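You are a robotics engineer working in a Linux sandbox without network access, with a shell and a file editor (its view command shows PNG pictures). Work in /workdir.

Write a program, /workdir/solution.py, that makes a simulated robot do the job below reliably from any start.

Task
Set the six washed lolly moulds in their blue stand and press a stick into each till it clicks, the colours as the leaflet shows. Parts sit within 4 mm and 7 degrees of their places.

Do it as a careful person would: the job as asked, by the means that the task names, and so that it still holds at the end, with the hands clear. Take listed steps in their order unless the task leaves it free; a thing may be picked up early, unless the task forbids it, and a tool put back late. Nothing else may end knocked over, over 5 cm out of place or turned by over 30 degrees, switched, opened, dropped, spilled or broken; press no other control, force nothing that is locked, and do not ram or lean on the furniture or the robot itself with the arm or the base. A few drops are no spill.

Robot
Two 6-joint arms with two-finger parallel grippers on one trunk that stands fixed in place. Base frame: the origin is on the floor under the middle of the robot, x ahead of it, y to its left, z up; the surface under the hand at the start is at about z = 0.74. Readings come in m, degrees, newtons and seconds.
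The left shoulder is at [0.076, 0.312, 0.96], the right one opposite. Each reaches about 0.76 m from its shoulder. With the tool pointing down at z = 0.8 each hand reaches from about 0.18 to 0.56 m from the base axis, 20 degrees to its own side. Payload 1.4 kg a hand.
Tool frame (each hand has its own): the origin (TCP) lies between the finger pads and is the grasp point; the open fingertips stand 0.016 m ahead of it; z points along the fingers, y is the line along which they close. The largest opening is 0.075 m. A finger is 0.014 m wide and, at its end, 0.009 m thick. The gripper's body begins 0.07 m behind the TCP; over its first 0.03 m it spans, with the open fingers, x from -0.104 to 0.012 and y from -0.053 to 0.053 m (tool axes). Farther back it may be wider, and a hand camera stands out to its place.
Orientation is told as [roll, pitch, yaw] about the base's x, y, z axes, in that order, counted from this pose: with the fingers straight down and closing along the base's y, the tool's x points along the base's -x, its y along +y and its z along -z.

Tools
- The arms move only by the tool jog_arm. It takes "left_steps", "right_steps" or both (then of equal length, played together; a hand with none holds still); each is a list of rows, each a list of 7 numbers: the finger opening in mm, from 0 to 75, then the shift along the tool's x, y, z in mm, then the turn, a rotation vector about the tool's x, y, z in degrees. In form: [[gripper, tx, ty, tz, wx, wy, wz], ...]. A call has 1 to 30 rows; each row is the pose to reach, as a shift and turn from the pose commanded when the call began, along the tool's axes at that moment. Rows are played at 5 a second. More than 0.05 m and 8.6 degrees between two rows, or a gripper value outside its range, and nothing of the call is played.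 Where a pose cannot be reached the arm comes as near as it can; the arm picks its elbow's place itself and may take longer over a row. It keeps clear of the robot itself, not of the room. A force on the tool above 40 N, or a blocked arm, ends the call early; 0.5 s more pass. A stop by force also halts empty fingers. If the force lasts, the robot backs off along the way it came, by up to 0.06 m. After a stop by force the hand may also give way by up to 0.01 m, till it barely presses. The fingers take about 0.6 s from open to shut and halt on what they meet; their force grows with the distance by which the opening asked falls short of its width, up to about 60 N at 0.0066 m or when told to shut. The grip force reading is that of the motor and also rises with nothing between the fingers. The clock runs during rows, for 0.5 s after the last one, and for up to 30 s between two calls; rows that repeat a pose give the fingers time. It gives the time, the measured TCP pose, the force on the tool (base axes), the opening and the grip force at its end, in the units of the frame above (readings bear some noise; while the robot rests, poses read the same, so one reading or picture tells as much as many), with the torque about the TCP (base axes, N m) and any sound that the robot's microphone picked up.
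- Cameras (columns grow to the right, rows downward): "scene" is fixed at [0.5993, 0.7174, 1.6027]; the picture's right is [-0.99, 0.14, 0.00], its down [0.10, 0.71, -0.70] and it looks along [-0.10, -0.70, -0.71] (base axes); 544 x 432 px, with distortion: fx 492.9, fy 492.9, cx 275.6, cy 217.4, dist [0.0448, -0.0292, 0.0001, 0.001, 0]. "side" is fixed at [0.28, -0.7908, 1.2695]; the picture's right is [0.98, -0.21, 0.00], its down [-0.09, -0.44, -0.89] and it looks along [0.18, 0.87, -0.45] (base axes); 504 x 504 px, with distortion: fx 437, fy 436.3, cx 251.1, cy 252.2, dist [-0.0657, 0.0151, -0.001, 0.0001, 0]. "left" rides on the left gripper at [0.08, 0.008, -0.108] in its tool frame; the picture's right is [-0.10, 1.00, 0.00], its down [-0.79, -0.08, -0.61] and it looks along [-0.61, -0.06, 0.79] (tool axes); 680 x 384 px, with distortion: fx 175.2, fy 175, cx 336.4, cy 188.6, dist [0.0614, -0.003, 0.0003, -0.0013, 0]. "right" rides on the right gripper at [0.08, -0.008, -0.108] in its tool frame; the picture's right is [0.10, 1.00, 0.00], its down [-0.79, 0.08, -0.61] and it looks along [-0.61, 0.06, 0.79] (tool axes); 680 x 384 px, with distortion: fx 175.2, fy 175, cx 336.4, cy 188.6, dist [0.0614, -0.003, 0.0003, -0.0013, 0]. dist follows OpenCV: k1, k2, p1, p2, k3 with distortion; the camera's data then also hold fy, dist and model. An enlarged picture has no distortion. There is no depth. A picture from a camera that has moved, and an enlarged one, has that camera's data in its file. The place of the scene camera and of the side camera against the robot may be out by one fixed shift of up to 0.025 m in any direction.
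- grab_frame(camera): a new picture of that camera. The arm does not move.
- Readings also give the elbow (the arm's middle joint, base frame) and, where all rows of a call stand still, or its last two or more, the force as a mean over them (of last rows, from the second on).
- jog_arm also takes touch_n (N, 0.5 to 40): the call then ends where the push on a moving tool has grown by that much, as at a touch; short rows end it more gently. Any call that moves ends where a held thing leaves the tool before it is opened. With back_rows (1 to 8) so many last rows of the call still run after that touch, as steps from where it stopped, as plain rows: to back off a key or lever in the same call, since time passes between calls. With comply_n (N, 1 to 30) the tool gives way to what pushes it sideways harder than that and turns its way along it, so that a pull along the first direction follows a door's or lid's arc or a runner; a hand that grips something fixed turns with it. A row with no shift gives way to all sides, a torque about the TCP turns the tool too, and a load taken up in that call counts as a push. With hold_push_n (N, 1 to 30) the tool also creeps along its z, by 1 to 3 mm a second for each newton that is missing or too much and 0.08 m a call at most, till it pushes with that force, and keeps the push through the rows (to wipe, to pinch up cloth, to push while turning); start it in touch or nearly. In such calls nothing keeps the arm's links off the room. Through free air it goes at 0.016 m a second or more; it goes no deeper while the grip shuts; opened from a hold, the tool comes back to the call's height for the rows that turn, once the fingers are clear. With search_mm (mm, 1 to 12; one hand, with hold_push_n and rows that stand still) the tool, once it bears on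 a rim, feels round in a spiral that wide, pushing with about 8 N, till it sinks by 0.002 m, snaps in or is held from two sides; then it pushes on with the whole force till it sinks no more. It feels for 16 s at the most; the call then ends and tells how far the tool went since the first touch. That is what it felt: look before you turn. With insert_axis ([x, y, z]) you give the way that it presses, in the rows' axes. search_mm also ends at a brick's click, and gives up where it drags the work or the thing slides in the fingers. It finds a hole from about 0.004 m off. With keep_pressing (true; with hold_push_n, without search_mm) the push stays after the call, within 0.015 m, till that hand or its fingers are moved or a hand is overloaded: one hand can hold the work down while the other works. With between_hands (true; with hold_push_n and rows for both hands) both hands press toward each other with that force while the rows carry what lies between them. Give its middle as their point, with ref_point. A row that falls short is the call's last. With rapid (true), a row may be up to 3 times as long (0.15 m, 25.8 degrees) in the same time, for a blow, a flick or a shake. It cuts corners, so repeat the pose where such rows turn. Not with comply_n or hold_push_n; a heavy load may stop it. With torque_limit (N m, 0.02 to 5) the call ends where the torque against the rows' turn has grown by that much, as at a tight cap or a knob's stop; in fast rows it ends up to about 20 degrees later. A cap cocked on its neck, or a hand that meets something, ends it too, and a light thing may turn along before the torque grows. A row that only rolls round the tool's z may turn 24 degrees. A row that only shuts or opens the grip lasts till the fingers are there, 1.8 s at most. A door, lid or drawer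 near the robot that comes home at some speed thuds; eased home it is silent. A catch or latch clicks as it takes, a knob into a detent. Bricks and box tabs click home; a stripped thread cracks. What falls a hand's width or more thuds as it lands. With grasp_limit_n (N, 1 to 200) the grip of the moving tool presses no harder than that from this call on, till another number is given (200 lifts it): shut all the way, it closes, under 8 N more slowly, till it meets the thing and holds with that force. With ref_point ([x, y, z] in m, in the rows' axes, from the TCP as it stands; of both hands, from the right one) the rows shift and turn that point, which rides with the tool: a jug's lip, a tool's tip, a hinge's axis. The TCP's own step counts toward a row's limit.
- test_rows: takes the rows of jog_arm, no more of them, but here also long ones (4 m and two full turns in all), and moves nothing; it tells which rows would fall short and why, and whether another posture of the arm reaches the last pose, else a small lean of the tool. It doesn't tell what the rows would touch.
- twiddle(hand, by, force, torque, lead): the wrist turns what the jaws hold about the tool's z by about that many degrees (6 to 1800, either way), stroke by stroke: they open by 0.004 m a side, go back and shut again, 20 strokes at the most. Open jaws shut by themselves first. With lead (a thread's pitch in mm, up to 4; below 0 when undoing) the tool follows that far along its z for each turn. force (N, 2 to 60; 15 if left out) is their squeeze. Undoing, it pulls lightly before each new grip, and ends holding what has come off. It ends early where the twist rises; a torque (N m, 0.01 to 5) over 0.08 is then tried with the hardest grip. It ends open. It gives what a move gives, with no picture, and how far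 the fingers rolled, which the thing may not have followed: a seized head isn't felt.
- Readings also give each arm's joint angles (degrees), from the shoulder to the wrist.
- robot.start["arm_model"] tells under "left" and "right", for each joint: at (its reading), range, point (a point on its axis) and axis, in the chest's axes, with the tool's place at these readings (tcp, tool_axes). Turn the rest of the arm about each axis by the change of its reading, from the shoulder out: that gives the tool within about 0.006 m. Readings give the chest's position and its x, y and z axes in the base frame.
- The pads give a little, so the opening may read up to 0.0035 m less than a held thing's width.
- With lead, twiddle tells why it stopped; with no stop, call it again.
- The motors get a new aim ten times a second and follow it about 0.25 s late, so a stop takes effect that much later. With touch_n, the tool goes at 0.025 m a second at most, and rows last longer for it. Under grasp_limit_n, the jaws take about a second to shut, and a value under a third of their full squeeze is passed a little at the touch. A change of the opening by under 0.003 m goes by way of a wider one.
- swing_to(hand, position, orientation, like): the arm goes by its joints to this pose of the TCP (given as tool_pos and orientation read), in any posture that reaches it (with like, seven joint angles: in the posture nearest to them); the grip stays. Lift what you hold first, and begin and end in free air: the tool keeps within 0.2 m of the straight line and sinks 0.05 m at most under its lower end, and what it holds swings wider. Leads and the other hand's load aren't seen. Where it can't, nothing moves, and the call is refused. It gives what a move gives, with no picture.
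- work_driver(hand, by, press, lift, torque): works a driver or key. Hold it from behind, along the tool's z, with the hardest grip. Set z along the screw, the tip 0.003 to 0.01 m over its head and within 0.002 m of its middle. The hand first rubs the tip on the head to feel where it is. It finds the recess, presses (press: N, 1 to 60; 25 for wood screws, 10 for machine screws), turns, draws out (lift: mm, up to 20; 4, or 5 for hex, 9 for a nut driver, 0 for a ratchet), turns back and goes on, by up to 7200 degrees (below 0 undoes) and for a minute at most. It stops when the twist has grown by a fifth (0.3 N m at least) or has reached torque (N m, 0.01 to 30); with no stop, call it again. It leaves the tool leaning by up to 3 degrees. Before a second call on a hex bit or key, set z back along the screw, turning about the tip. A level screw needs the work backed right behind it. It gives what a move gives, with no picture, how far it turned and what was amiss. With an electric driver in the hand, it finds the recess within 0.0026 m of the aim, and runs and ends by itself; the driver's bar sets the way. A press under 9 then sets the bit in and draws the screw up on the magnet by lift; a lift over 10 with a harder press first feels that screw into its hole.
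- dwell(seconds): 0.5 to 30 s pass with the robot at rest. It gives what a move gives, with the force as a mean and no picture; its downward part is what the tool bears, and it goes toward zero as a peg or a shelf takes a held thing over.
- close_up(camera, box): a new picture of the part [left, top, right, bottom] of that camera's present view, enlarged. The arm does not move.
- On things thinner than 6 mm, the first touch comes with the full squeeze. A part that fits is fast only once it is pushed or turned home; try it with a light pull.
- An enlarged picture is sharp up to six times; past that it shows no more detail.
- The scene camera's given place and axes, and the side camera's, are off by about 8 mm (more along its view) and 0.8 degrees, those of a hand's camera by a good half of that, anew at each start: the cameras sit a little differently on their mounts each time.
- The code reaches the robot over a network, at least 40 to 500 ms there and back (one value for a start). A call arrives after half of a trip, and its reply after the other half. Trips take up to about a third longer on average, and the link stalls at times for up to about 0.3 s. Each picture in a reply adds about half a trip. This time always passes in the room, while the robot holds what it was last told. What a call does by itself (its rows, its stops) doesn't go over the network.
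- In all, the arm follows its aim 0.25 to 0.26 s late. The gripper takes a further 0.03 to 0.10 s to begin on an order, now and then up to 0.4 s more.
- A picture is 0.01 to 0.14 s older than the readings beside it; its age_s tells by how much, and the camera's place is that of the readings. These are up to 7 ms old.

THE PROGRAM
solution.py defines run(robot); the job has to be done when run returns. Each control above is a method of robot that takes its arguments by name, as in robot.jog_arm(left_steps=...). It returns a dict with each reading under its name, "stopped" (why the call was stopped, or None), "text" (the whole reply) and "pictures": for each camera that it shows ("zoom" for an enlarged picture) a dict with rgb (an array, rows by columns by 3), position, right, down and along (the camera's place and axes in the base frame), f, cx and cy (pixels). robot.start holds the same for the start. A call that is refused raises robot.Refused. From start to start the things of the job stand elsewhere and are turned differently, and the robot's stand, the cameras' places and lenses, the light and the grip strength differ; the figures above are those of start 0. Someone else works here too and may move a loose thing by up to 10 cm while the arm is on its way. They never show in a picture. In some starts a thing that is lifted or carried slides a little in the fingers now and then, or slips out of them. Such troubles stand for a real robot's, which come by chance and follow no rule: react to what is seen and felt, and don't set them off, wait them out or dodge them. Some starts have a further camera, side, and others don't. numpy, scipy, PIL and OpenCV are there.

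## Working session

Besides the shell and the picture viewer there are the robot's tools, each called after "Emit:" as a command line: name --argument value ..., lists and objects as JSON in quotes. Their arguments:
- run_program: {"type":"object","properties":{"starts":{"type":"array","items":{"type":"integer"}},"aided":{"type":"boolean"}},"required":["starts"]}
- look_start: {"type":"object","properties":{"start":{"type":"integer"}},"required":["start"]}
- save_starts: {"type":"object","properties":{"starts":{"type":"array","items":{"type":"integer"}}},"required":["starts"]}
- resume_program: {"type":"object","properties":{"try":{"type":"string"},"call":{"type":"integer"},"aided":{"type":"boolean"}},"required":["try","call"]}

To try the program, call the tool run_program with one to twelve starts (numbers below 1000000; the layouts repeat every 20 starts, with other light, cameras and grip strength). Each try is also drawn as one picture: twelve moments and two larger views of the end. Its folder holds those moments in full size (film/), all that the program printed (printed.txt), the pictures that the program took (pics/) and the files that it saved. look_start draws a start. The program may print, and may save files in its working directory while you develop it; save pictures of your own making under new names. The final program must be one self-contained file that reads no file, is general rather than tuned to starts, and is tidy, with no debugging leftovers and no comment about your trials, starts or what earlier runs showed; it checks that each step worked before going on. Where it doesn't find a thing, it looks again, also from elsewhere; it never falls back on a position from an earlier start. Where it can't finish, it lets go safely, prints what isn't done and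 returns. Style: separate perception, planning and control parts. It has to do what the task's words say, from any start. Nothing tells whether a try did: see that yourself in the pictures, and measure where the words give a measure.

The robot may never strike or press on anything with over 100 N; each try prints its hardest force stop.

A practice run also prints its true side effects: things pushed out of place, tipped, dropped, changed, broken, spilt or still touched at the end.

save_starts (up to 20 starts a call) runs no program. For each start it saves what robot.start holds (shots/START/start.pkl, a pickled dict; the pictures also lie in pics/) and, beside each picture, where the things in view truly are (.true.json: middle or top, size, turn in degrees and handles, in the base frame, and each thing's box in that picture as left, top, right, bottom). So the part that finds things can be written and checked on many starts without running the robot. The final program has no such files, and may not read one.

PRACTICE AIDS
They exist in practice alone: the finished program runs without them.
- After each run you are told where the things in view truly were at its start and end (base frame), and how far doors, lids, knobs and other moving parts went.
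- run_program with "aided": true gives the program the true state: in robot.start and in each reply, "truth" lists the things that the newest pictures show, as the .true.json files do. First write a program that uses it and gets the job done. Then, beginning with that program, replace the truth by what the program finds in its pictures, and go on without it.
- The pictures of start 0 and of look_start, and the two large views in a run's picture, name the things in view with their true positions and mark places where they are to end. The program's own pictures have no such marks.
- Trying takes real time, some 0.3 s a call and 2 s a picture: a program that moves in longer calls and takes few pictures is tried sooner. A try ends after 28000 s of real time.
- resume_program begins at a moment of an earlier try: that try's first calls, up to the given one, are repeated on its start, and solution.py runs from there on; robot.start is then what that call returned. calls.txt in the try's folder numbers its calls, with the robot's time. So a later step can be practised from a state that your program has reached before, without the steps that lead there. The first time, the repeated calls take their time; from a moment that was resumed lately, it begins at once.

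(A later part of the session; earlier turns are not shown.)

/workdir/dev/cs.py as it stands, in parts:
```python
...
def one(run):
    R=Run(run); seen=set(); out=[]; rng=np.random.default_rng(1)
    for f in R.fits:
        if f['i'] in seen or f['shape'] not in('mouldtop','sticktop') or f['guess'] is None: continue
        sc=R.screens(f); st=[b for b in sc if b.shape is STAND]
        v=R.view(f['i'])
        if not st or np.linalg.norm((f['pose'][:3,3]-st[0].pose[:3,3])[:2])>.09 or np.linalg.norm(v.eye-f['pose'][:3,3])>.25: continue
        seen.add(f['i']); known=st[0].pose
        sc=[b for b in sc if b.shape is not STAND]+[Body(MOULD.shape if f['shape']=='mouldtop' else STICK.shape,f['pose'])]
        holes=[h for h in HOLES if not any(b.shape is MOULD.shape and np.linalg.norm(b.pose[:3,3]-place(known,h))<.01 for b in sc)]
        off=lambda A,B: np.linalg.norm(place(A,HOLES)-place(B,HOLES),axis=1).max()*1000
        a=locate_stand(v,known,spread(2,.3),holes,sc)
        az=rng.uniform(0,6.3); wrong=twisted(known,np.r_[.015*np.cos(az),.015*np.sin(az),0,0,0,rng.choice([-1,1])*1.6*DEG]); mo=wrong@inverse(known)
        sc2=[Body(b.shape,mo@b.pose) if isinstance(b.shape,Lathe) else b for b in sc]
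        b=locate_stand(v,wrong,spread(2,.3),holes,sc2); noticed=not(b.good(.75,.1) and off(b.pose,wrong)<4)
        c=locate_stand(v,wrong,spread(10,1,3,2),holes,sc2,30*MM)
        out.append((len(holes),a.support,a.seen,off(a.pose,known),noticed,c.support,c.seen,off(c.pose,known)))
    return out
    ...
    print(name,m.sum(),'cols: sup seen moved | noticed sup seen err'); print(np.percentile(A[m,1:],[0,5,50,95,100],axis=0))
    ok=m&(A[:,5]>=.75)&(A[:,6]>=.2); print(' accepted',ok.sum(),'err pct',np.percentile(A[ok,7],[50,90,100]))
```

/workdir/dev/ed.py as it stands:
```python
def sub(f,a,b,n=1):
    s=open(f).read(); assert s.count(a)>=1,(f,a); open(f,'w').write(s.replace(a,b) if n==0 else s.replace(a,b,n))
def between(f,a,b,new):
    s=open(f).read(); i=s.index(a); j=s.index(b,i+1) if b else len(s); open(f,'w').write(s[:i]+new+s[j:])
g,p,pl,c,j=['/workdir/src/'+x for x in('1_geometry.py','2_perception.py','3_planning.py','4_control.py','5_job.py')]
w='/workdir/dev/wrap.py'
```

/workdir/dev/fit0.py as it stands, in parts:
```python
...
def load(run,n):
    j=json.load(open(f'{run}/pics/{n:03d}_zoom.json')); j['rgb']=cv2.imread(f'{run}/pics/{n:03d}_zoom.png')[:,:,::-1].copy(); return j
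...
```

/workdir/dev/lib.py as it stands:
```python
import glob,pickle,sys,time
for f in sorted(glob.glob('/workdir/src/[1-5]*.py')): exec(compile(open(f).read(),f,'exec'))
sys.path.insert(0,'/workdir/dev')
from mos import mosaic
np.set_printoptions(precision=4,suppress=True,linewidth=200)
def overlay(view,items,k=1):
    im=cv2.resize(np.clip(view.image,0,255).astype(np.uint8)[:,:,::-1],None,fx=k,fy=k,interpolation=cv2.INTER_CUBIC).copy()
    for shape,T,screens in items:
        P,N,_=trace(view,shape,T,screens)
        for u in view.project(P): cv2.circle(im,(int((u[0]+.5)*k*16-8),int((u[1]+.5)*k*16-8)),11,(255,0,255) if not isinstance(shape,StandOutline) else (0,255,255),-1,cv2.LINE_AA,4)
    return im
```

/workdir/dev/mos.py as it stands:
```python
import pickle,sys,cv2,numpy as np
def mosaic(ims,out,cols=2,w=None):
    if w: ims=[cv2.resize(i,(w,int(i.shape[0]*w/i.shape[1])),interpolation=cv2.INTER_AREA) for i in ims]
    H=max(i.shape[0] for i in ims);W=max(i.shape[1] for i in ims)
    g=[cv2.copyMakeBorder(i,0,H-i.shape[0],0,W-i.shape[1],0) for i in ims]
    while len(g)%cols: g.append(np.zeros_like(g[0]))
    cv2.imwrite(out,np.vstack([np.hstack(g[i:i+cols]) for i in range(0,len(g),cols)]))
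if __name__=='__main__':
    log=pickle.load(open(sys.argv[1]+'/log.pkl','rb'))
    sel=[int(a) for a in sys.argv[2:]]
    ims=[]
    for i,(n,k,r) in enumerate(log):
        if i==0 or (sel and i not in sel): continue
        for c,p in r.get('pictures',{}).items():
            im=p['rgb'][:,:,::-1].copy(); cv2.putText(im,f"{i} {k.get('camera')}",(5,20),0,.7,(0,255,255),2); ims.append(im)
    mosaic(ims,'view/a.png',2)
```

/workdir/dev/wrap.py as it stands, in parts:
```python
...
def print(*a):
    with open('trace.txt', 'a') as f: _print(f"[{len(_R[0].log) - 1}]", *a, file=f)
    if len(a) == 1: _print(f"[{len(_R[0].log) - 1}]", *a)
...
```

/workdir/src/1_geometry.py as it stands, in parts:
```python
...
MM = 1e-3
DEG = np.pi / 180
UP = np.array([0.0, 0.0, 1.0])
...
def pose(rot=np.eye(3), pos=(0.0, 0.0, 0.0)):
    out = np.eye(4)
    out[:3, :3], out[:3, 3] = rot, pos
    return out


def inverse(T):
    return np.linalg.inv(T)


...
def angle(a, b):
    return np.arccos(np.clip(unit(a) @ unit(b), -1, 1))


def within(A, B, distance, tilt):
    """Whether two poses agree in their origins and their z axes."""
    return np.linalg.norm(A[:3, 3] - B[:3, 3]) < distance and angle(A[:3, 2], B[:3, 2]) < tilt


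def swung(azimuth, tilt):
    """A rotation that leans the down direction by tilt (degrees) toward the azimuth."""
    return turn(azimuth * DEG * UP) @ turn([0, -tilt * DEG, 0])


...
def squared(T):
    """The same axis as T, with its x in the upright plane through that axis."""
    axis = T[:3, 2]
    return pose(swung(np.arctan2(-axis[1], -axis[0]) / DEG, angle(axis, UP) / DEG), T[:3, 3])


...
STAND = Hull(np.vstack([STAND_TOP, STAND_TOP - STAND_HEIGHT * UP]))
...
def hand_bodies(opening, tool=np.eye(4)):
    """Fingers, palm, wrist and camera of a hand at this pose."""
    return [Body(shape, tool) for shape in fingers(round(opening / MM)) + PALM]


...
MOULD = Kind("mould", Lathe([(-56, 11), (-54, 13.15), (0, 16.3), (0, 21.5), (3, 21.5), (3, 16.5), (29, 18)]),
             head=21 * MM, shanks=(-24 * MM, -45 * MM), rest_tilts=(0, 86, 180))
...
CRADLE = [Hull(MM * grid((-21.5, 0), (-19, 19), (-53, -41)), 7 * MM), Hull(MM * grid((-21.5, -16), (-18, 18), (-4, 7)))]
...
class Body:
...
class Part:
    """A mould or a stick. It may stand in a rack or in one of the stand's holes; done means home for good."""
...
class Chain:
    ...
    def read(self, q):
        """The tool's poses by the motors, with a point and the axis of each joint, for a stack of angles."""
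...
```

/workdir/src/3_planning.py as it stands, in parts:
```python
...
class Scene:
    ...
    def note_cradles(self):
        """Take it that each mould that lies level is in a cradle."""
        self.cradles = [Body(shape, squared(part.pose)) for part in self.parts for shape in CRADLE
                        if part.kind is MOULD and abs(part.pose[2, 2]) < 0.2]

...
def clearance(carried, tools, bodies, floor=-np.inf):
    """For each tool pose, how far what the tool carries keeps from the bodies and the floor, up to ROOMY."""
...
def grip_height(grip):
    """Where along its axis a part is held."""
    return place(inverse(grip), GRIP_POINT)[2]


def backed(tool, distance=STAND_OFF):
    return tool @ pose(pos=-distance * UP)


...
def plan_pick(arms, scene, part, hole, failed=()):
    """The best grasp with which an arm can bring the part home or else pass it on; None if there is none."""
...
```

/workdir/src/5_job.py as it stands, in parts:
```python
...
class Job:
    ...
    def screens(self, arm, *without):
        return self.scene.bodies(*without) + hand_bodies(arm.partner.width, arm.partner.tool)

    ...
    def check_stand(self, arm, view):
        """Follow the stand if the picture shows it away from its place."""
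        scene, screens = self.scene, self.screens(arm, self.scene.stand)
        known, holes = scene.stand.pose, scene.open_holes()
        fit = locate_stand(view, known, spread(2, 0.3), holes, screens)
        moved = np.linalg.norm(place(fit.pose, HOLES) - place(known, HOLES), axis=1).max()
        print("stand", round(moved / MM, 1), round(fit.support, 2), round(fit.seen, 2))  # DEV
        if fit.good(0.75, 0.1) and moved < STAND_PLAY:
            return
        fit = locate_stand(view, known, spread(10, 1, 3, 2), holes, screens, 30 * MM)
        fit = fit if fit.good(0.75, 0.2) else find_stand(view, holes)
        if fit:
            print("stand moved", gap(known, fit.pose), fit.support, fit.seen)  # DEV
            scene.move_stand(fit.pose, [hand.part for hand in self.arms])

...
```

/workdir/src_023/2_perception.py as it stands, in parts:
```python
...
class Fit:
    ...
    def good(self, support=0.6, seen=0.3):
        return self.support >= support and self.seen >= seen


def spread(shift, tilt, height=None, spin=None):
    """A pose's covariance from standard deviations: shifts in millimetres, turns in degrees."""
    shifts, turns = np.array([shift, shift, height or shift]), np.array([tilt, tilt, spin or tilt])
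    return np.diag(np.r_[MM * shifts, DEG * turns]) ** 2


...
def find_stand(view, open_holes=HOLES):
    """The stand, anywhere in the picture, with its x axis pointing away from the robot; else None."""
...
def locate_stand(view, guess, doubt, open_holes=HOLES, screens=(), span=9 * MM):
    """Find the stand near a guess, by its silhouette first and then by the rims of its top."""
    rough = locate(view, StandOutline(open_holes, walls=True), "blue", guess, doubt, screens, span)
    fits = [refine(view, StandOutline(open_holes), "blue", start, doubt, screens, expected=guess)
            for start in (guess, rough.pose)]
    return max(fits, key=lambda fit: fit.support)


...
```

```bash
cd /workdir && PYTHONPATH=dev python3 - <<'E'
from ed import *
sub(j,'''        fit = locate_stand(view, known, spread(10, 1, 3, 2), holes, screens, 30 * MM)
        fit = fit if fit.good(0.75, 0.2) else find_stand(view, holes)
''','''        rough = locate_stand(view, known, spread(10, 1, 3, 2), holes, screens, 30 * MM).pose
        seated = [part for part in scene.parts if part.hole is not None]
        riding = [Body(part.shape, rough @ inverse(known) @ part.pose) for part in seated]
        fit = locate_stand(view, rough, spread(2, 0.3), holes, self.screens(arm, scene.stand, *seated) + riding)
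        fit = fit if fit.good(0.8, 0.2) else find_stand(view, holes)
''')
sub('dev/cs.py','''sc2,30*MM)
''','''sc2,30*MM); m2=c.pose@inverse(wrong)
        c=locate_stand(v,c.pose,spread(2,.3),holes,[Body(b.shape,m2@b.pose) if isinstance(b.shape,Lathe) else b for b in sc2])
''')
sub('dev/cs.py','A[:,5]>=.75','A[:,5]>=.8')
E
dev/py dev/cs.py runs/017_start11[2-7]
cat > dev/cg.py <<'E'
exec(open('/workdir/dev/lib.py').read())
log=pickle.load(open('runs/017_start113/log.pkl','rb')); st=dict(log[0][2])
class Rb: pass
st['pictures']={c:dict(p,rgb=cv2.imdecode(p['rgb'],1)) for c,p in st['pictures'].items()}
rb=Rb(); rb.start=st; J=Job(rb); S=J.scene; S.stand=Body(STAND,pose(pos=(.485,-.01,.816)))
def mould(x,y,head=180,tilt=90,z=.7715): return Part(MOULD,'white',pose(swung(head,tilt),(x,y,z)))
S.parts=[mould(x+.0135,y) for x in(.413,.583) for y in(.175,.25,.325)]; print(S.parts[0].pose[:3,2]); all_=list(S.parts)
def show(part,tag):
    t=time.time(); g=plan_pick(J.arms,S,part,2)
    if g is None: print(tag,None); return
    T=part.pose@g.tool; cr=[Body(s,squared(p.pose)) for p in all_ for s in CRADLE if not within(p.pose,part.pose,.01,.17)]
    room=clearance(hand_bodies(g.opening),np.array([backed(T,d) for d in np.linspace(0,.045,10)]),cr).min()
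    print(tag,g.arm.side,'h %.0f'%(grip_height(inverse(g.tool))*1000),'lean %.0f'%(angle(T[:3,2],-UP)/DEG),'z %.1f'%(T[2,3]*1000-750),'cradle room %.1f'%(room*1000),'%.1fs'%(time.time()-t))
for with_ in(0,1):
    S.parts=list(all_); S.cradles=[]
    if with_: S.note_cradles()
    for k,p in enumerate(all_): show(p,f'{with_} home{k}')
    for x,y,h in((.435,.287,171),(.42,.287,180),(.45,.21,160),(.46,.27,120),(.40,.212,185),(.6,.287,175),(.43,.25,90)):
        p=mould(x,y,h,86,.7714); S.parts=[p]; show(p,f'{with_} fallen {x} {y} {h}')
E
dev/py dev/cg.py
```

```text
moulds 30 cols: sup seen moved | noticed sup seen err
[[ 0.89  0.4   0.91  1.    0.34  0.4   0.92]
 [ 0.91  0.41  1.2   1.    0.87  0.41  1.22]
 [ 0.98  0.74  1.82  1.    0.98  0.75  1.84]
 [ 1.    0.86  2.69  1.    0.99  0.86  2.86]
 [ 1.    0.87  2.9   1.    1.    0.87 38.  ]]
 accepted 29 err pct [1.79 2.54 2.89]
sticks 94 cols: sup seen moved | noticed sup seen err
[[ 0.83  0.13  0.38  1.    0.31  0.13  0.45]
 [ 0.88  0.16  0.73  1.    0.63  0.16  0.94]
 [ 0.97  0.43  1.61  1.    0.95  0.42  2.02]
 [ 1.    0.66  2.68  1.    1.    0.67 14.2 ]
 [ 1.    0.71  3.02  1.    1.    0.72 17.14]]
 accepted 73 err pct [ 1.8   2.76 14.14]
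[ 1. -0.  0.]
0 home0 left h -24 lean 20 z 24.9 cradle room 15.0 0.7s
0 home1 left h -24 lean 20 z 24.9 cradle room 15.0 0.9s
0 home2 left h -24 lean 20 z 24.9 cradle room 15.0 0.8s
0 home3 left h -24 lean 20 z 24.9 cradle room 15.0 0.9s
0 home4 left h -24 lean 20 z 24.9 cradle room 15.0 0.6s
0 home5 left h -24 lean 20 z 24.9 cradle room 15.0 0.6s
0 fallen 0.435 0.287 171 left h -24 lean 24 z 23.0 cradle room 5.7 0.5s
0 fallen 0.42 0.287 180 left h -24 lean 24 z 23.0 cradle room 0.9 0.6s
0 fallen 0.45 0.21 160 left h -24 lean 24 z 23.0 cradle room 0.0 0.7s
0 fallen 0.46 0.27 120 left h 21 lean 28 z 26.8 cradle room 5.9 0.6s
0 fallen 0.4 0.212 185 left h -24 lean 24 z 23.0 cradle room -5.5 0.6s
0 fallen 0.6 0.287 175 left h -24 lean 24 z 23.0 cradle room 6.2 0.5s
0 fallen 0.43 0.25 90 left h -24 lean 24 z 23.0 cradle room 11.0 0.8s
1 home0 left h -24 lean 20 z 24.9 cradle room 15.0 0.7s
1 home1 left h -24 lean 20 z 24.9 cradle room 15.0 0.9s
1 home2 left h -24 lean 20 z 24.9 cradle room 15.0 0.9s
1 home3 left h -24 lean 20 z 24.9 cradle room 15.0 1.1s
1 home4 left h -24 lean 20 z 24.9 cradle room 15.0 0.7s
1 home5 left h -24 lean 20 z 24.9 cradle room 15.0 0.5s
1 fallen 0.435 0.287 171 left h -24 lean 24 z 23.0 cradle room 5.7 0.7s
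1 fallen 0.42 0.287 180 left h 21 lean 6 z 26.9 cradle room 6.3 1.3s
1 fallen 0.45 0.21 160 left h -26 lean 24 z 28.5 cradle room 5.5 1.4s
1 fallen 0.46 0.27 120 left h 21 lean 28 z 26.8 cradle room 5.9 0.8s
1 fallen 0.4 0.212 185 left h -45 lean 24 z 21.5 cradle room 3.0 1.3s
1 fallen 0.6 0.287 175 left h -24 lean 24 z 23.0 cradle room 6.2 0.7s
1 fallen 0.43 0.25 90 left h -24 lean 24 z 23.0 cradle room 11.0 1.2s
```

```bash
cd /workdir; ls; ls runs | tail -30; cat dev/build.sh; wc -l src/*; diff -r src src_023
```

```text
dev
pics
runs
shots
solution.py
solution_015.py
solution_018.py
solution_019.py
solution_023.py
src
src_008
src_014
src_017
src_019
src_023
start0
view
018_start138
018_start139
019_start120
019_start121
019_start122
019_start123
019_start124
019_start125
019_start126
019_start127
019_start148
019_start149
019_start150
019_start151
020_start108
021_start117
022_start103
023_start152
023_start153
023_start154
023_start155
023_start156
023_start157
023_start158
023_start159
023_start160
023_start161
023_start162
023_start163
024_start163
#!/bin/bash
# build.sh [extra dev files...] ; no args -> final file
cd /workdir
python3 - "$@" <<'P'
import sys,glob
parts=[open(f).read().strip('\n') for f in sorted(glob.glob('src/[1-5]*.py'))]+[open(f).read().strip('\n') for f in sys.argv[1:]]
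src='\n\n\n'.join(parts)+'\n'
if not sys.argv[1:]: src=''.join(l for l in src.splitlines(True) if '# DEV' not in l).replace('\n\n\n\n\n','\n\n\n')
compile(src,'solution.py','exec'); open('solution.py','w').write(src); print(src.count('\n'),'lines')
P
  474 src/1_geometry.py
  402 src/2_perception.py
  352 src/3_planning.py
  190 src/4_control.py
  521 src/5_job.py
 1939 total
diff -r src/1_geometry.py src_023/1_geometry.py
102,106d101
< def footprint(T):
<     """T as seen from above: level, and at height zero."""
<     return pose(swung(np.arctan2(T[1, 0], T[0, 0]) / DEG, 0), T[:3, 3] * (1, 1, 0))
< 
< 
327,329d321
< 
< # The board bears each lying mould in a cradle and between two pegs; in that mould's frame, with x up.
< CRADLE = [Hull(MM * grid((-21.5, 0), (-19, 19), (-53, -41)), 7 * MM), Hull(MM * grid((-21.5, -16), (-18, 18), (-4, 7)))]
diff -r src/3_planning.py src_023/3_planning.py
8d7
< BOARD_SHIFT = 40 * MM
30d28
<         self.cradles = []
37d34
<         """All that is known, but for some things and the cradles in which these lie."""
39,41c36
<         cradles = [cradle for cradle in self.cradles
<                    if not any(thing and within(cradle.pose, thing.pose, 10 * MM, 10 * DEG) for thing in without)]
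<         return [body for body in stand + self.racks + cradles + self.parts if body not in without]
---
>         return [body for body in stand + self.racks + self.parts if body not in without]
76,81c71
<     def move_stand(self, T, held):
<         """The stand is cleated to the board: where it has shifted a little, all on the board has come along."""
<         if np.linalg.norm(T[:3, 3] - self.stand.pose[:3, 3]) < BOARD_SHIFT:
<             motion = footprint(T) @ inverse(footprint(self.stand.pose))
<             for body in self.racks + self.cradles + [part for part in self.parts if part not in held]:
<                 body.pose = motion @ body.pose
---
>     def move_stand(self, T):
86,90d75
< 
<     def note_cradles(self):
<         """Take it that each mould that lies level is in a cradle."""
<         self.cradles = [Body(shape, squared(part.pose)) for part in self.parts for shape in CRADLE
<                         if part.kind is MOULD and abs(part.pose[2, 2]) < 0.2]
diff -r src/5_job.py src_023/5_job.py
15d14
< STAND_PLAY = 4 * MM
138d136
<         """Follow the stand if the picture shows it away from its place."""
140,153c138,142
<         known, holes = scene.stand.pose, scene.open_holes()
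<         fit = locate_stand(view, known, spread(2, 0.3), holes, screens)
<         moved = np.linalg.norm(place(fit.pose, HOLES) - place(known, HOLES), axis=1).max()
<         print("stand", round(moved / MM, 1), round(fit.support, 2), round(fit.seen, 2))  # DEV
<         if fit.good(0.75, 0.1) and moved < STAND_PLAY:
<             return
<         rough = locate_stand(view, known, spread(10, 1, 3, 2), holes, screens, 30 * MM).pose
<         seated = [part for part in scene.parts if part.hole is not None]
<         riding = [Body(part.shape, rough @ inverse(known) @ part.pose) for part in seated]
<         fit = locate_stand(view, rough, spread(2, 0.3), holes, self.screens(arm, scene.stand, *seated) + riding)
<         fit = fit if fit.good(0.8, 0.2) else find_stand(view, holes)
<         if fit:
<             print("stand moved", gap(known, fit.pose), fit.support, fit.seen)  # DEV
<             scene.move_stand(fit.pose, [hand.part for hand in self.arms])
---
>         if not locate_stand(view, scene.stand.pose, spread(2, 0.3), scene.open_holes(), screens).good():
>             fit = find_stand(view, scene.open_holes())
>             print("stand lost", fit and dg(scene.stand.pose, fit.pose))  # DEV
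>             if fit:
>                 scene.move_stand(fit.pose)
196c185
<         if np.linalg.norm((spot - self.scene.stand.pose[:3, 3])[:2]) < 0.1:
---
>         if np.linalg.norm((spot - self.scene.stand.pose[:3, 3])[:2]) < 0.06:
217,218d205
<         if self.attempt:
<             self.survey_stand()
364d350
<             self.check_stand(arm, view)
409,411c395
<         view = self.look_at_hole(arm, hole)
<         self.check_stand(arm, view)
<         fit = locate_part(view, part, self.screens(arm, part))
---
>         fit = locate_part(self.look_at_hole(arm, hole), part, self.screens(arm, part))
489d472
<         self.scene.note_cradles()
```

```bash
cd /workdir; cat dev/wrap.py; cat src/5_job.py
```

```text
# ---- dev only: log calls
import pickle as _pk, traceback as _tb, time as _tm
_run = run
class _Log:
    def __init__(s, robot):
        s._r = robot; s.start = robot.start; s.Refused = robot.Refused; s.log = [('start', {}, s._pack(robot.start))]
    def _pack(s, r):
        r = dict(r)
        if 'pictures' in r:
            r['pictures'] = {c: dict(p, rgb=cv2.imencode('.png', p['rgb'])[1]) for c, p in r['pictures'].items()}
        return r
    def __getattr__(s, name):
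        def call(**k):
            try: r = getattr(s._r, name)(**k)
            except s.Refused as e:
                s.log.append((name, k, {'refused': str(e)})); raise
            s.log.append((name, k, s._pack(r))); return r
        return call
_fits, _views, _R = [], {}, []
def _name(shape):
    for n, s in (('stand', STAND), ('mould', MOULD.shape), ('stick', STICK.shape), ('mouldtop', TOPS[MOULD]), ('sticktop', TOPS[STICK])):
        if shape is s: return n
    if isinstance(shape, StandOutline): return ('standoutline', shape.open_holes, shape.walls)
    if isinstance(shape, FingerOutline): return ('fingers', shape.width)
    if isinstance(shape, Lathe): return ('lathe', shape.profile / MM)
    return ('hull', shape.corners)
_locate, _init, _find = locate, View.__init__, find_parts
def locate(view, shape, colour, guess, sigma, screens=(), span=9 * MM):
    k = dict(span=span); f = _locate(view, shape, colour, guess, sigma, screens, **k)
    _fits.append(dict(i=view._i, shape=_name(shape), colour=colour, guess=guess.copy(), sigma=sigma, k=k, screens=[(_name(b.shape), b.pose.copy()) for b in screens], pose=f.pose.copy(), support=f.support, seen=f.seen))
    return f
_ls = locate_stand
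def locate_stand(view, guess, doubt, open_holes=HOLES, screens=(), span=9 * MM):
    f = _ls(view, guess, doubt, open_holes, screens, span); _fits[-1].update(shape=('standoutline', open_holes, False), pose=f.pose.copy(), support=f.support, seen=f.seen)
    return f
def find_parts(view, kind, colour, floors, screens, *a):
    parts = _find(view, kind, colour, floors, screens, *a); sc = [(_name(b.shape), b.pose.copy()) for b in screens]
    _views[view._i].setdefault('find', []).append((kind.name, colour, floors, sc))
    for p in parts: _fits.append(dict(i=view._i, shape=_name(p.seen_shape), colour=colour, guess=None, screens=sc, pose=p.pose.copy(), support=9, seen=9))
    return parts
def _vinit(s, picture, camera, gains, own_hand=()):
    _init(s, picture, camera, gains, own_hand); s._i = len(_R[0].log) - 1
    _views[s._i] = dict(camera=camera.copy(), gains=gains, own_hand=own_hand)
View.__init__ = _vinit
_print = print
def print(*a):
    with open('trace.txt', 'a') as f: _print(f"[{len(_R[0].log) - 1}]", *a, file=f)
    if len(a) == 1: _print(f"[{len(_R[0].log) - 1}]", *a)
def run(robot):
    np.set_printoptions(precision=3, suppress=True, linewidth=200)
    r = _Log(robot); _R.append(r)
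    try: _run(r)
    except Exception: print(_tb.format_exc())
    finally: _pk.dump(r.log, open('log.pkl', 'wb')); _pk.dump((_views, _fits), open('fits.pkl', 'wb'))
# ======================================================================================
# The job
# ======================================================================================

HOLE_NAMES = [f"{row} {side}" for row, side in product(("back", "front"), ("left", "middle", "right"))]
STAND_SPOTS = ((0.46, 0.08), (0.46, 0.25), (0.56, 0.0), (0.36, 0.1), (0.46, -0.05))
SEARCH_SPOTS = ((0.48, 0.25), (0.48, -0.25), (0.48, 0.0), (0.6, 0.14), (0.6, -0.14), (0.34, 0.14), (0.34, -0.14),
                (0.40, 0.42), (0.40, -0.42), (0.58, 0.38), (0.58, -0.38))
CALIBRATION_VIEWS = ((0.13, 0, 45, 0), (0.15, 25, 30, 45), (0.15, -25, 35, -45), (0.20, 0, 15, 0))
OTHER_SIDES = (0, 35, -35, 60, -60)
ATTEMPTS = 10
ROUNDS = 2
TOUCH = 20
PULL = 12 * MM
STAND_PLAY = 4 * MM
ARM_RANGE = 0.7


def dg(A, B): return (gap(A, B) / np.r_[[MM] * 3, [DEG] * 3]).round(1)  # DEV


class Unavailable(Trouble):
    """A part is nowhere to be seen, or no hand can get at it."""


class Job:
    def __init__(self, robot):
        self.arms = left, right = Arm(robot, "left"), Arm(robot, "right")
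        left.partner, right.partner = right, left
        self.scene = Scene()
        self.last_seen = []
        self.failed_grasps = []
        self.attempt = 0

    # ---- getting about ----

    @property
    def holder(self):
        return next((arm for arm in self.arms if arm.part), None)

    def nearest_arm(self, point):
        return min(self.arms, key=lambda arm: np.linalg.norm(arm.chain.points[0] - point))

    def travel(self, arm, goal):
        route = plan_route(arm, self.scene, goal, arm.partner.carried(arm.partner.tool))
        if route is None:
            raise Trouble(f"the {arm.side} arm has no clear way")
        arm.travel(route)

    def park(self, arm):
        goal = plan_park(arm)
        if np.linalg.norm(arm.tool[:3, 3] - goal[:3, 3]) > 0.06:
            self.travel(arm, goal)

    def go_alone(self, arm, goal):
        """Travel with the other arm out of the way."""
        self.park(arm.partner)
        self.travel(arm, goal)

    def face(self, arm, target, distance, *attitude):
        """Bring a hand's camera to face the target. Tells whether it could."""
        goal = plan_view(arm, self.scene, target, distance, *attitude)
        if goal is not None:
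            self.go_alone(arm, goal)
            if arm.opening != WIDE_OPEN and not arm.part:
                arm.set_fingers(WIDE_OPEN)
        return goal is not None

    # ---- getting to know the room ----

    def screens(self, arm, *without):
        return self.scene.bodies(*without) + hand_bodies(arm.partner.width, arm.partner.tool)

    def first_sight(self, arm):
        """Find the fingers and then the stand in a hand's camera."""
        side, fingers_found = np.sign(arm.chain.points[0, 1]), False
        for x, y in STAND_SPOTS:
            if self.face(arm, np.array([x, side * y, SURFACE_HEIGHT]), 0.26, 0, 10):
                arm.gains = white_balance(arm.look().image)
                fingers_found = fingers_found or arm.find_fingers()
                fit = fingers_found and find_stand(arm.look(place(arm.tool, grid((-0.1, 0.1), (-0.2, 0.2), (0.22,)))))
                if fit:
                    return fit
        raise Trouble(f"the {arm.side} camera found no {'stand' if fingers_found else 'fingers'}")

    def learn_from(self, arm, distance, *attitude):
        """Calibrate an arm on one more view of the stand. Tells whether the stand was in its place."""
        stand = self.scene.stand
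        if not self.face(arm, stand.pose[:3, 3], distance, *attitude):
            return False
        fit = locate_stand(arm.look(cloud([stand])), stand.pose, spread(8, 2), span=18 * MM)
        print("calib", arm.side, round(fit.support, 2), round(fit.seen, 2), dg(stand.pose, fit.pose))  # DEV
        if fit.good():
            arm.learn(fit, stand.pose)
        return fit.good()

    def calibrate(self):
        """Fit the errors of both arms to views of the stand, which has to stay in its place meanwhile."""
        for _ in range(3):
            self.scene.stand, counts = None, []
            for arm in self.arms:
                arm.chain.unlearn()
                fit = self.first_sight(arm)
                self.scene.stand = self.scene.stand or Body(STAND, aligned(fit.pose, UP))
                arm.learn(fit, self.scene.stand.pose)
                counts.append(sum(self.learn_from(arm, *view) for view in CALIBRATION_VIEWS))
            if min(counts) >= 3 and self.learn_from(self.arms[0], 0.12, -20, 60):
                return
        raise Trouble("the arms could not be calibrated on the stand")

    def leaflet_views(self):
        """Pictures of what stands behind the work: wide ones, each followed by close ones of its blue patches."""
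        for z, y in product((0.1, 0.03), (-0.1, 0.1, -0.3, 0.3)):
            target = np.array([0.82, y, self.scene.floor + z])
            arm = self.nearest_arm(target)
            if self.face(arm, target, 0.33, 0, 60):
                wide = arm.look(target + grid((0,), (-0.3, 0.3), (-0.22, 0.12)))
                yield wide
                for field in blue_fields(wide):
                    yield arm.look(np.array([wide.eye + 0.4 * wide.ray(pixel) for pixel in field[:, 0]]))

    def read_leaflet(self):
        for view in self.leaflet_views():
            self.scene.colours = read_plan(view)
            print("leaflet", self.scene.colours)  # DEV
            if self.scene.colours:
                return
        raise Trouble("the leaflet could not be read")

    # ---- keeping track of the parts ----

    def forget(self, part):
        """Note that a part is no longer where it was thought to be."""
        self.scene.parts.remove(part)
        self.last_seen.insert(0, tuple(part.pose[:2, 3]))

    def check_stand(self, arm, view):
        """Follow the stand if the picture shows it away from its place."""
        scene, screens = self.scene, self.screens(arm, self.scene.stand)
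        known, holes = scene.stand.pose, scene.open_holes()
        fit = locate_stand(view, known, spread(2, 0.3), holes, screens)
        moved = np.linalg.norm(place(fit.pose, HOLES) - place(known, HOLES), axis=1).max()
        print("stand", round(moved / MM, 1), round(fit.support, 2), round(fit.seen, 2))  # DEV
        if fit.good(0.75, 0.1) and moved < STAND_PLAY:
            return
        rough = locate_stand(view, known, spread(10, 1, 3, 2), holes, screens, 30 * MM).pose
        seated = [part for part in scene.parts if part.hole is not None]
        riding = [Body(part.shape, rough @ inverse(known) @ part.pose) for part in seated]
        fit = locate_stand(view, rough, spread(2, 0.3), holes, self.screens(arm, scene.stand, *seated) + riding)
        fit = fit if fit.good(0.8, 0.2) else find_stand(view, holes)
        if fit:
            print("stand moved", gap(known, fit.pose), fit.support, fit.seen)  # DEV
            scene.move_stand(fit.pose, [hand.part for hand in self.arms])

    def check_parts(self, arm, view, spot):
        """Correct the parts that are in plain sight round a spot, and forget those that are gone."""
        for part in list(self.scene.parts):
            away = np.linalg.norm((part.pose[:3, 3] - spot)[:2])
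            if away < 0.13 and part is not arm.partner.part:
                fit = locate_part(view, part, self.screens(arm, part))
                print("check", part.name, round(fit.support, 2), round(fit.seen, 2), dg(part.pose, fit.pose))  # DEV
                if fit.seen > 0.7 and fit.support < (0.35 if part.done else 0.6):
                    self.forget(part)
                elif fit.good(0.7, 0.7) and away < 0.05 and not part.done:
                    part.pose = fit.pose

    def find_missing(self, arm, view, spot, fallen):
        """Take up the missing parts that the picture shows in the stand's holes or round a spot."""
        scene = self.scene

        def in_area(point):
            return (np.linalg.norm((point - spot)[:2]) < 0.22 and
                    np.linalg.norm((point - self.nearest_arm(point).chain.points[0])[:2]) < ARM_RANGE)

        for kind, colour, _ in scene.missing() if fallen else ():
            for hole in scene.free_seats(kind):
                part = Part(kind, colour, scene.seat(kind, hole), hole, done=kind is MOULD)
                fit = locate_part(view, part, self.screens(arm))
                if scene.lacks(colour) and fit.good(0.75, 0.6) and within(part.pose, fit.pose, 10 * MM, 15 * DEG):
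                    print("found seated", part.name, hole, dg(part.pose, fit.pose))  # DEV
                    part.pose = part.pose if part.done else fit.pose
                    scene.parts.append(part)
        for kind, colour, count in scene.missing():
            found = find_parts(view, kind, colour, scene.floor, self.screens(arm), in_area, count, fallen)
            for part in found: print("found", part.name, place(inverse(scene.stand.pose), part.pose[:3, 3]) + (.485, -.01, .816), part.pose[:3, 2], part.racked)  # DEV
            scene.parts += found

    def survey(self, x, y, distance=0.24, fallen=True):
        """Look down on a spot, on each attempt from another side, and bring the scene there up to date."""
        spot = np.array([x, y, self.scene.floor + 0.03])
        arm = self.holder.partner if self.holder else self.nearest_arm(spot)
        beyond = 0.03 * unit((spot - arm.chain.points[0]) * (1, 1, 0))
        if not self.face(arm, spot + beyond, distance, OTHER_SIDES[self.attempt % len(OTHER_SIDES)], 12):
            return
        view = arm.look(spot + grid((-0.15, 0.15), (-0.17, 0.17), (0,)))
        if np.linalg.norm((spot - self.scene.stand.pose[:3, 3])[:2]) < 0.1:
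            self.check_stand(arm, view)
        self.check_parts(arm, view, spot)
        self.find_missing(arm, view, spot, fallen)

    def survey_stand(self):
        self.survey(*self.scene.stand.pose[:2, 3], 0.2)

    def search(self, colours, fallen=True):
        """Look over the table, first where a part went missing, until no part of these colours is missing."""
        spots, self.last_seen = self.last_seen[:2], []
        spots += (sorted(SEARCH_SPOTS, key=lambda spot: np.linalg.norm(np.subtract(spot, spots[0]))) if spots
                  else SEARCH_SPOTS)
        for x, y in spots:
            if any(map(self.scene.lacks, colours)):
                self.survey(x, y, fallen=fallen)

    def choose(self, kind, hole):
        """The part that is next for a hole, freshly seen; None if the hole turns out to be done."""
        scene = self.scene
        colour = "white" if kind is MOULD else scene.colours[hole]
        if self.attempt:
            self.survey_stand()
        for _ in range(3):
            if self.last_seen or not scene.loose(colour):
                self.search([colour])
            if (kind, hole) not in scene.undone():
                return None
            if not scene.loose(colour):
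                raise Unavailable(f"no loose {colour} {kind.name} was found")
            part = scene.loose(colour)[0]
            self.survey(*part.pose[:2, 3], 0.18)
            if part in scene.parts:
                return part
        raise Trouble(f"two looks do not agree on a {colour} {kind.name}")

    # ---- close looks ----

    def sight(self, arm, part):
        """Correct the pose of a part that the hand is about to grip."""
        view, screens, giver = arm.look(cloud([part])), self.screens(arm, part), arm.partner
        fit = locate_held(view, part, giver.tool, screens) if part is giver.part else locate_part(view, part, screens)
        print("sight", part.name, round(fit.support, 2), round(fit.seen, 2), dg(part.pose, fit.pose))  # DEV
        if not fit.good():
            if part is not giver.part:
                self.forget(part)
                self.find_missing(arm, view, part.pose[:3, 3], fallen=True)
            raise Trouble(f"the {part.name} is not where it was expected")
        expected, part.pose = part.pose, fit.pose
        if part is giver.part and not within(expected, fit.pose, 10 * MM, 12 * DEG):
            giver.hold(part)
            raise Trouble(f"the {part.name} has slid in the fingers")

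    def sight_held(self, arm, view):
        """Correct how the held part sits in the fingers. Tells whether it was seen."""
        part = arm.part
        fit = locate_held(view, part, arm.tool, self.screens(arm, part))
        print("held", part.name, round(fit.support, 2), round(fit.seen, 2), dg(part.pose, fit.pose))  # DEV
        if fit.good():
            part.pose = fit.pose
            arm.hold(part)
        return fit.good()

    def look_at_hole(self, arm, hole, *also):
        region = place(self.scene.stand.pose, HOLES[hole] + grid((-0.06, 0.06), (-0.07, 0.07), (0, 0.05)))
        return arm.look(np.vstack([region, cloud(also)]))

    def sight_seat(self, arm, view, kind, hole):
        """Where the picture shows the seat for a part: a hole of the stand, or the rim of the mould in it."""
        scene, mould = self.scene, self.scene.seated(MOULD, hole)
        if kind is STICK:
            fit = locate_part(view, mould, self.screens(arm, mould))
            print("mould", round(fit.support, 2), round(fit.seen, 2), dg(mould.pose, fit.pose))  # DEV
            return place(fit.pose, RIM_HEIGHT * UP) if fit.good() else None
        fit = locate_stand(view, scene.stand.pose, spread(2, 0.3), scene.open_holes(), self.screens(arm, scene.stand))
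        print("stand", round(fit.support, 2), round(fit.seen, 2), dg(scene.stand.pose, fit.pose))  # DEV
        return place(fit.pose, HOLES[hole]) if fit.good(0.6, 0.1) else None

    # ---- handling ----

    def take(self, grasp, part):
        """From the stand-off, go round a part and grip it. If that fails, back off."""
        arm, start = grasp.arm, grasp.arm.tool
        try:
            for _ in range(3):
                self.sight(arm, part)
                start = backed(part.pose @ grasp.tool)
                off = np.linalg.norm(gap(arm.tool, start)[:3])
                if off > 4 * MM:
                    arm.go(start)
                if off < 9 * MM:
                    break
            goal = part.pose @ grasp.tool
            arm.go(goal, touch_n=TOUCH)
            arm.settle(goal)
            arm.shut(gently=True)
            expected = 2 * part.shape.radius(grip_height(inverse(grasp.tool)))
            print("grip", arm.width, round(expected, 4), arm.force, dg(goal, arm.tool))  # DEV
            if not max(expected - 4.5 * MM, EMPTY) < arm.width < expected + 3 * MM:
                raise Trouble(f"the fingers did not close on the {part.name}")
        except Trouble:
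            arm.set_fingers(grasp.opening)
            arm.back_off(start)
            raise
        arm.hold(part)

    def release(self, arm):
        """Open the fingers and draw the hand back."""
        opening = opening_for(arm.part.kind, grip_height(arm.grip))
        arm.part = None
        arm.set_fingers(opening)
        arm.back_off(arm.tool)

    def grip(self, part, hole):
        """Grip a loose part with the hand that suits, and give that arm."""
        grasp = plan_pick(self.arms, self.scene, part, hole, self.failed_grasps)
        if grasp is None:
            part.setbacks += 1
            raise Unavailable(f"no hand can get at the {part.name}")
        arm, goal = grasp.arm, part.pose @ grasp.tool
        print("pick", part.name, arm.side, goal[:3, 2:].T.ravel())  # DEV
        arm.opening = grasp.opening
        try:
            self.go_alone(arm, backed(goal))
            self.take(grasp, part)
        except Trouble:
            if self.attempt or part in self.scene.parts:
                self.failed_grasps.append(goal)
            raise
        return arm

    def lift(self, arm):
        part = arm.part
        part.racked, part.hole = False, None
        arm.go(shifted(arm.tool, lift_of(part)), pace=0.4)

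    def pass_on(self, giver, hole):
        taker, part = giver.partner, giver.part
        meeting = plan_meeting(giver, taker, self.scene, hole)
        if meeting is None:
            self.set_down(giver)
            raise Trouble(f"the hands cannot pass the {part.name}")
        offer, grasp = meeting
        print("meet", offer[:3, 2:].T.ravel(), (offer @ giver.grip @ grasp.tool)[:3, 2:].T.ravel())  # DEV
        self.go_alone(giver, offer)
        taker.opening = grasp.opening
        self.travel(taker, backed(part.pose @ grasp.tool))
        self.take(grasp, part)
        self.release(giver)
        self.park(giver)

    def set_down(self, arm):
        """Lay the held part on a free place of the board."""
        part, tool = arm.part, plan_set_down(arm, self.scene)
        if tool is None:
            raise Trouble(f"there is no free place for the {part.name}")
        self.go_alone(arm, shifted(tool, 0.07 * UP))
        arm.reach(shifted(tool, -2 * MM * UP), touch_n=TOUCH / 2)
        self.release(arm)
        self.forget(part)

    def line_up(self, arm, hole):
        """Hold the part straight over its seat, and give the tool's pose for when it is in."""
        part = arm.part
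        for _ in range(3):
            view = self.look_at_hole(arm, hole, part)
            if not self.sight_held(arm, view):
                raise Trouble(f"the {part.name} is not seen in the hand")
            self.check_stand(arm, view)
            seat = self.sight_seat(arm, view, part.kind, hole)
            if seat is None:
                self.survey_stand()
                raise Trouble(f"the seat for the {part.name} is not where it was expected")
            down = pose(aligned(part.pose, self.scene.stand.pose[:3, 2])[:3, :3], seat) @ inverse(arm.grip)
            above = shifted(down, rise_of(part))
            if not within(arm.tool, above, 15 * MM, 8 * DEG):
                break
            close = within(arm.tool, above, 6 * MM, 4 * DEG)
            arm.go(above)
            if close:
                return down
        raise Trouble(f"the {part.name} has slid in the fingers")

    def holds_fast(self, arm, hole):
        """Pull the held stick up a little: whether its mould comes along. If it does, both are set back."""
        start, mould = arm.tool, self.scene.seated(MOULD, hole)
        arm.go(shifted(start, PULL * UP))
        view, screens = self.look_at_hole(arm, hole), self.screens(arm, mould)
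        guesses = mould.pose, shifted(mould.pose, (arm.tool[2, 3] - start[2, 3]) * UP)
        stayed, came = (refine(view, mould.seen_shape, mould.colour, guess, spread(2, 1), screens) for guess in guesses)
        print("pull", stayed.support, came.support, came.seen)  # DEV
        fast = came.support > max(stayed.support, 0.5)
        if fast:
            arm.reach(start, touch_n=TOUCH / 2)
        return fast

    def press(self, arm, down, hole):
        """Push a stick home in small steps until it clicks."""
        for depth in (0, 2, 4, 6, 8):
            reply = arm.reach(shifted(down, -depth * MM * UP), touch_n=TOUCH)
            print("press", depth, dg(down, arm.tool), arm.force)  # DEV
            if arm.snapped:
                return
            if reply["stopped"]:
                break
        if arm.has_lost or not self.holds_fast(arm, hole):
            raise Trouble(f"the {arm.part.name} did not click")

    def leave(self, arm, hole):
        """Let go of a part in its hole, and see that it sits there."""
        part = arm.part
        self.release(arm)
        part.pose, part.hole = self.scene.seat(part.kind, hole), hole
        view = self.look_at_hole(arm, hole)
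        self.check_stand(arm, view)
        fit = locate_part(view, part, self.screens(arm, part))
        print("home", part.name, round(fit.support, 2), round(fit.seen, 2), dg(part.pose, fit.pose))  # DEV
        part.done = fit.good(0.55) and within(part.pose, fit.pose, 8 * MM, 7 * DEG)
        if not part.done:
            self.forget(part)
            raise Trouble(f"the {part.name} is not seated")

    def put(self, arm, seat, hole):
        part, rise = arm.part, rise_of(arm.part)
        self.go_alone(arm, shifted(seat, rise) @ inverse(arm.grip))
        down = self.line_up(arm, hole)
        arm.snapped = False
        try:
            arm.go(shifted(down, 14 * MM * UP), touch_n=TOUCH)
            arm.settle(shifted(down, 14 * MM * UP))
            if part.kind is STICK:
                self.press(arm, down, hole)
            else:
                arm.reach(down, touch_n=TOUCH / 2)
                print("down", dg(down, arm.tool), arm.force)  # DEV
        except Trouble:
            if arm.has_lost:
                self.forget(part)
                self.release(arm)
            else:
                arm.reach(shifted(down, rise))
            raise
        self.leave(arm, hole)

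    # ---- the whole ----

    def advance(self, kind, hole):
        """Bring a part home from wherever it is now."""
        if not self.holder:
            part = self.choose(kind, hole)
            if part is None:
                return
            arm = self.grip(part, hole)
            if part.hole == hole and self.holds_fast(arm, hole):
                return self.leave(arm, hole)
            self.lift(arm)
        for _ in range(3):
            seat = plan_put(self.holder, self.scene, hole)
            if seat is not None:
                return self.put(self.holder, seat, hole)
            self.pass_on(self.holder, hole)
        raise Trouble(f"no hand can put the {kind.name} in")

    def note_losses(self):
        for arm in self.arms:
            if arm.part:
                arm.shut()
            if arm.has_lost:
                self.forget(arm.part)
                arm.part = None

    def fill(self, kind, hole):
        """Try for a hole until it is done. A part that keeps failing is put down and gripped anew."""
        self.failed_grasps, in_hand, unavailable = [], 0, 0
        for self.attempt in range(ATTEMPTS):
            if unavailable == 3 or (kind is STICK and not self.scene.seated(MOULD, hole)):
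                break
            try:
                if in_hand >= 3:
                    self.set_down(self.holder)
                return self.advance(kind, hole)
            except Trouble as trouble:
                print(f"{HOLE_NAMES[hole]} {kind.name}: {trouble}")
                self.note_losses()
                in_hand = in_hand + 1 if self.holder else 0
                unavailable += isinstance(trouble, Unavailable)
        if self.holder:
            self.set_down(self.holder)

    def do(self):
        self.calibrate()
        self.search(("white",) + STICK_COLOURS, fallen=False)
        self.scene.note_racks()
        self.scene.note_cradles()
        self.read_leaflet()
        for _ in range(ROUNDS):
            for step in self.scene.undone():
                if step in self.scene.undone():
                    self.fill(*step)
            self.attempt = 0
            self.survey_stand()
            if not self.scene.undone():
                return

    def finish(self):
        """Put down what is still held, take the hands away and tell what is not done."""
        try:
            self.note_losses()
            if self.holder:
                self.set_down(self.holder)
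            for arm in self.arms:
                self.park(arm)
        except Trouble as trouble:
            print(f"Could not clear the hands: {trouble}")
        undone = [f"{HOLE_NAMES[hole]} {kind.name}" for kind, hole in self.scene.undone()]
        print(f"Not done: {', '.join(undone)}" if undone else "All six moulds stand with their sticks clicked in.")


def run(robot):
    job = Job(robot)
    try:
        job.do()
    except Exception as trouble:
        print(_tb.format_exc())  # DEV
        print(f"Stopped: {trouble}")
    job.finish()
```

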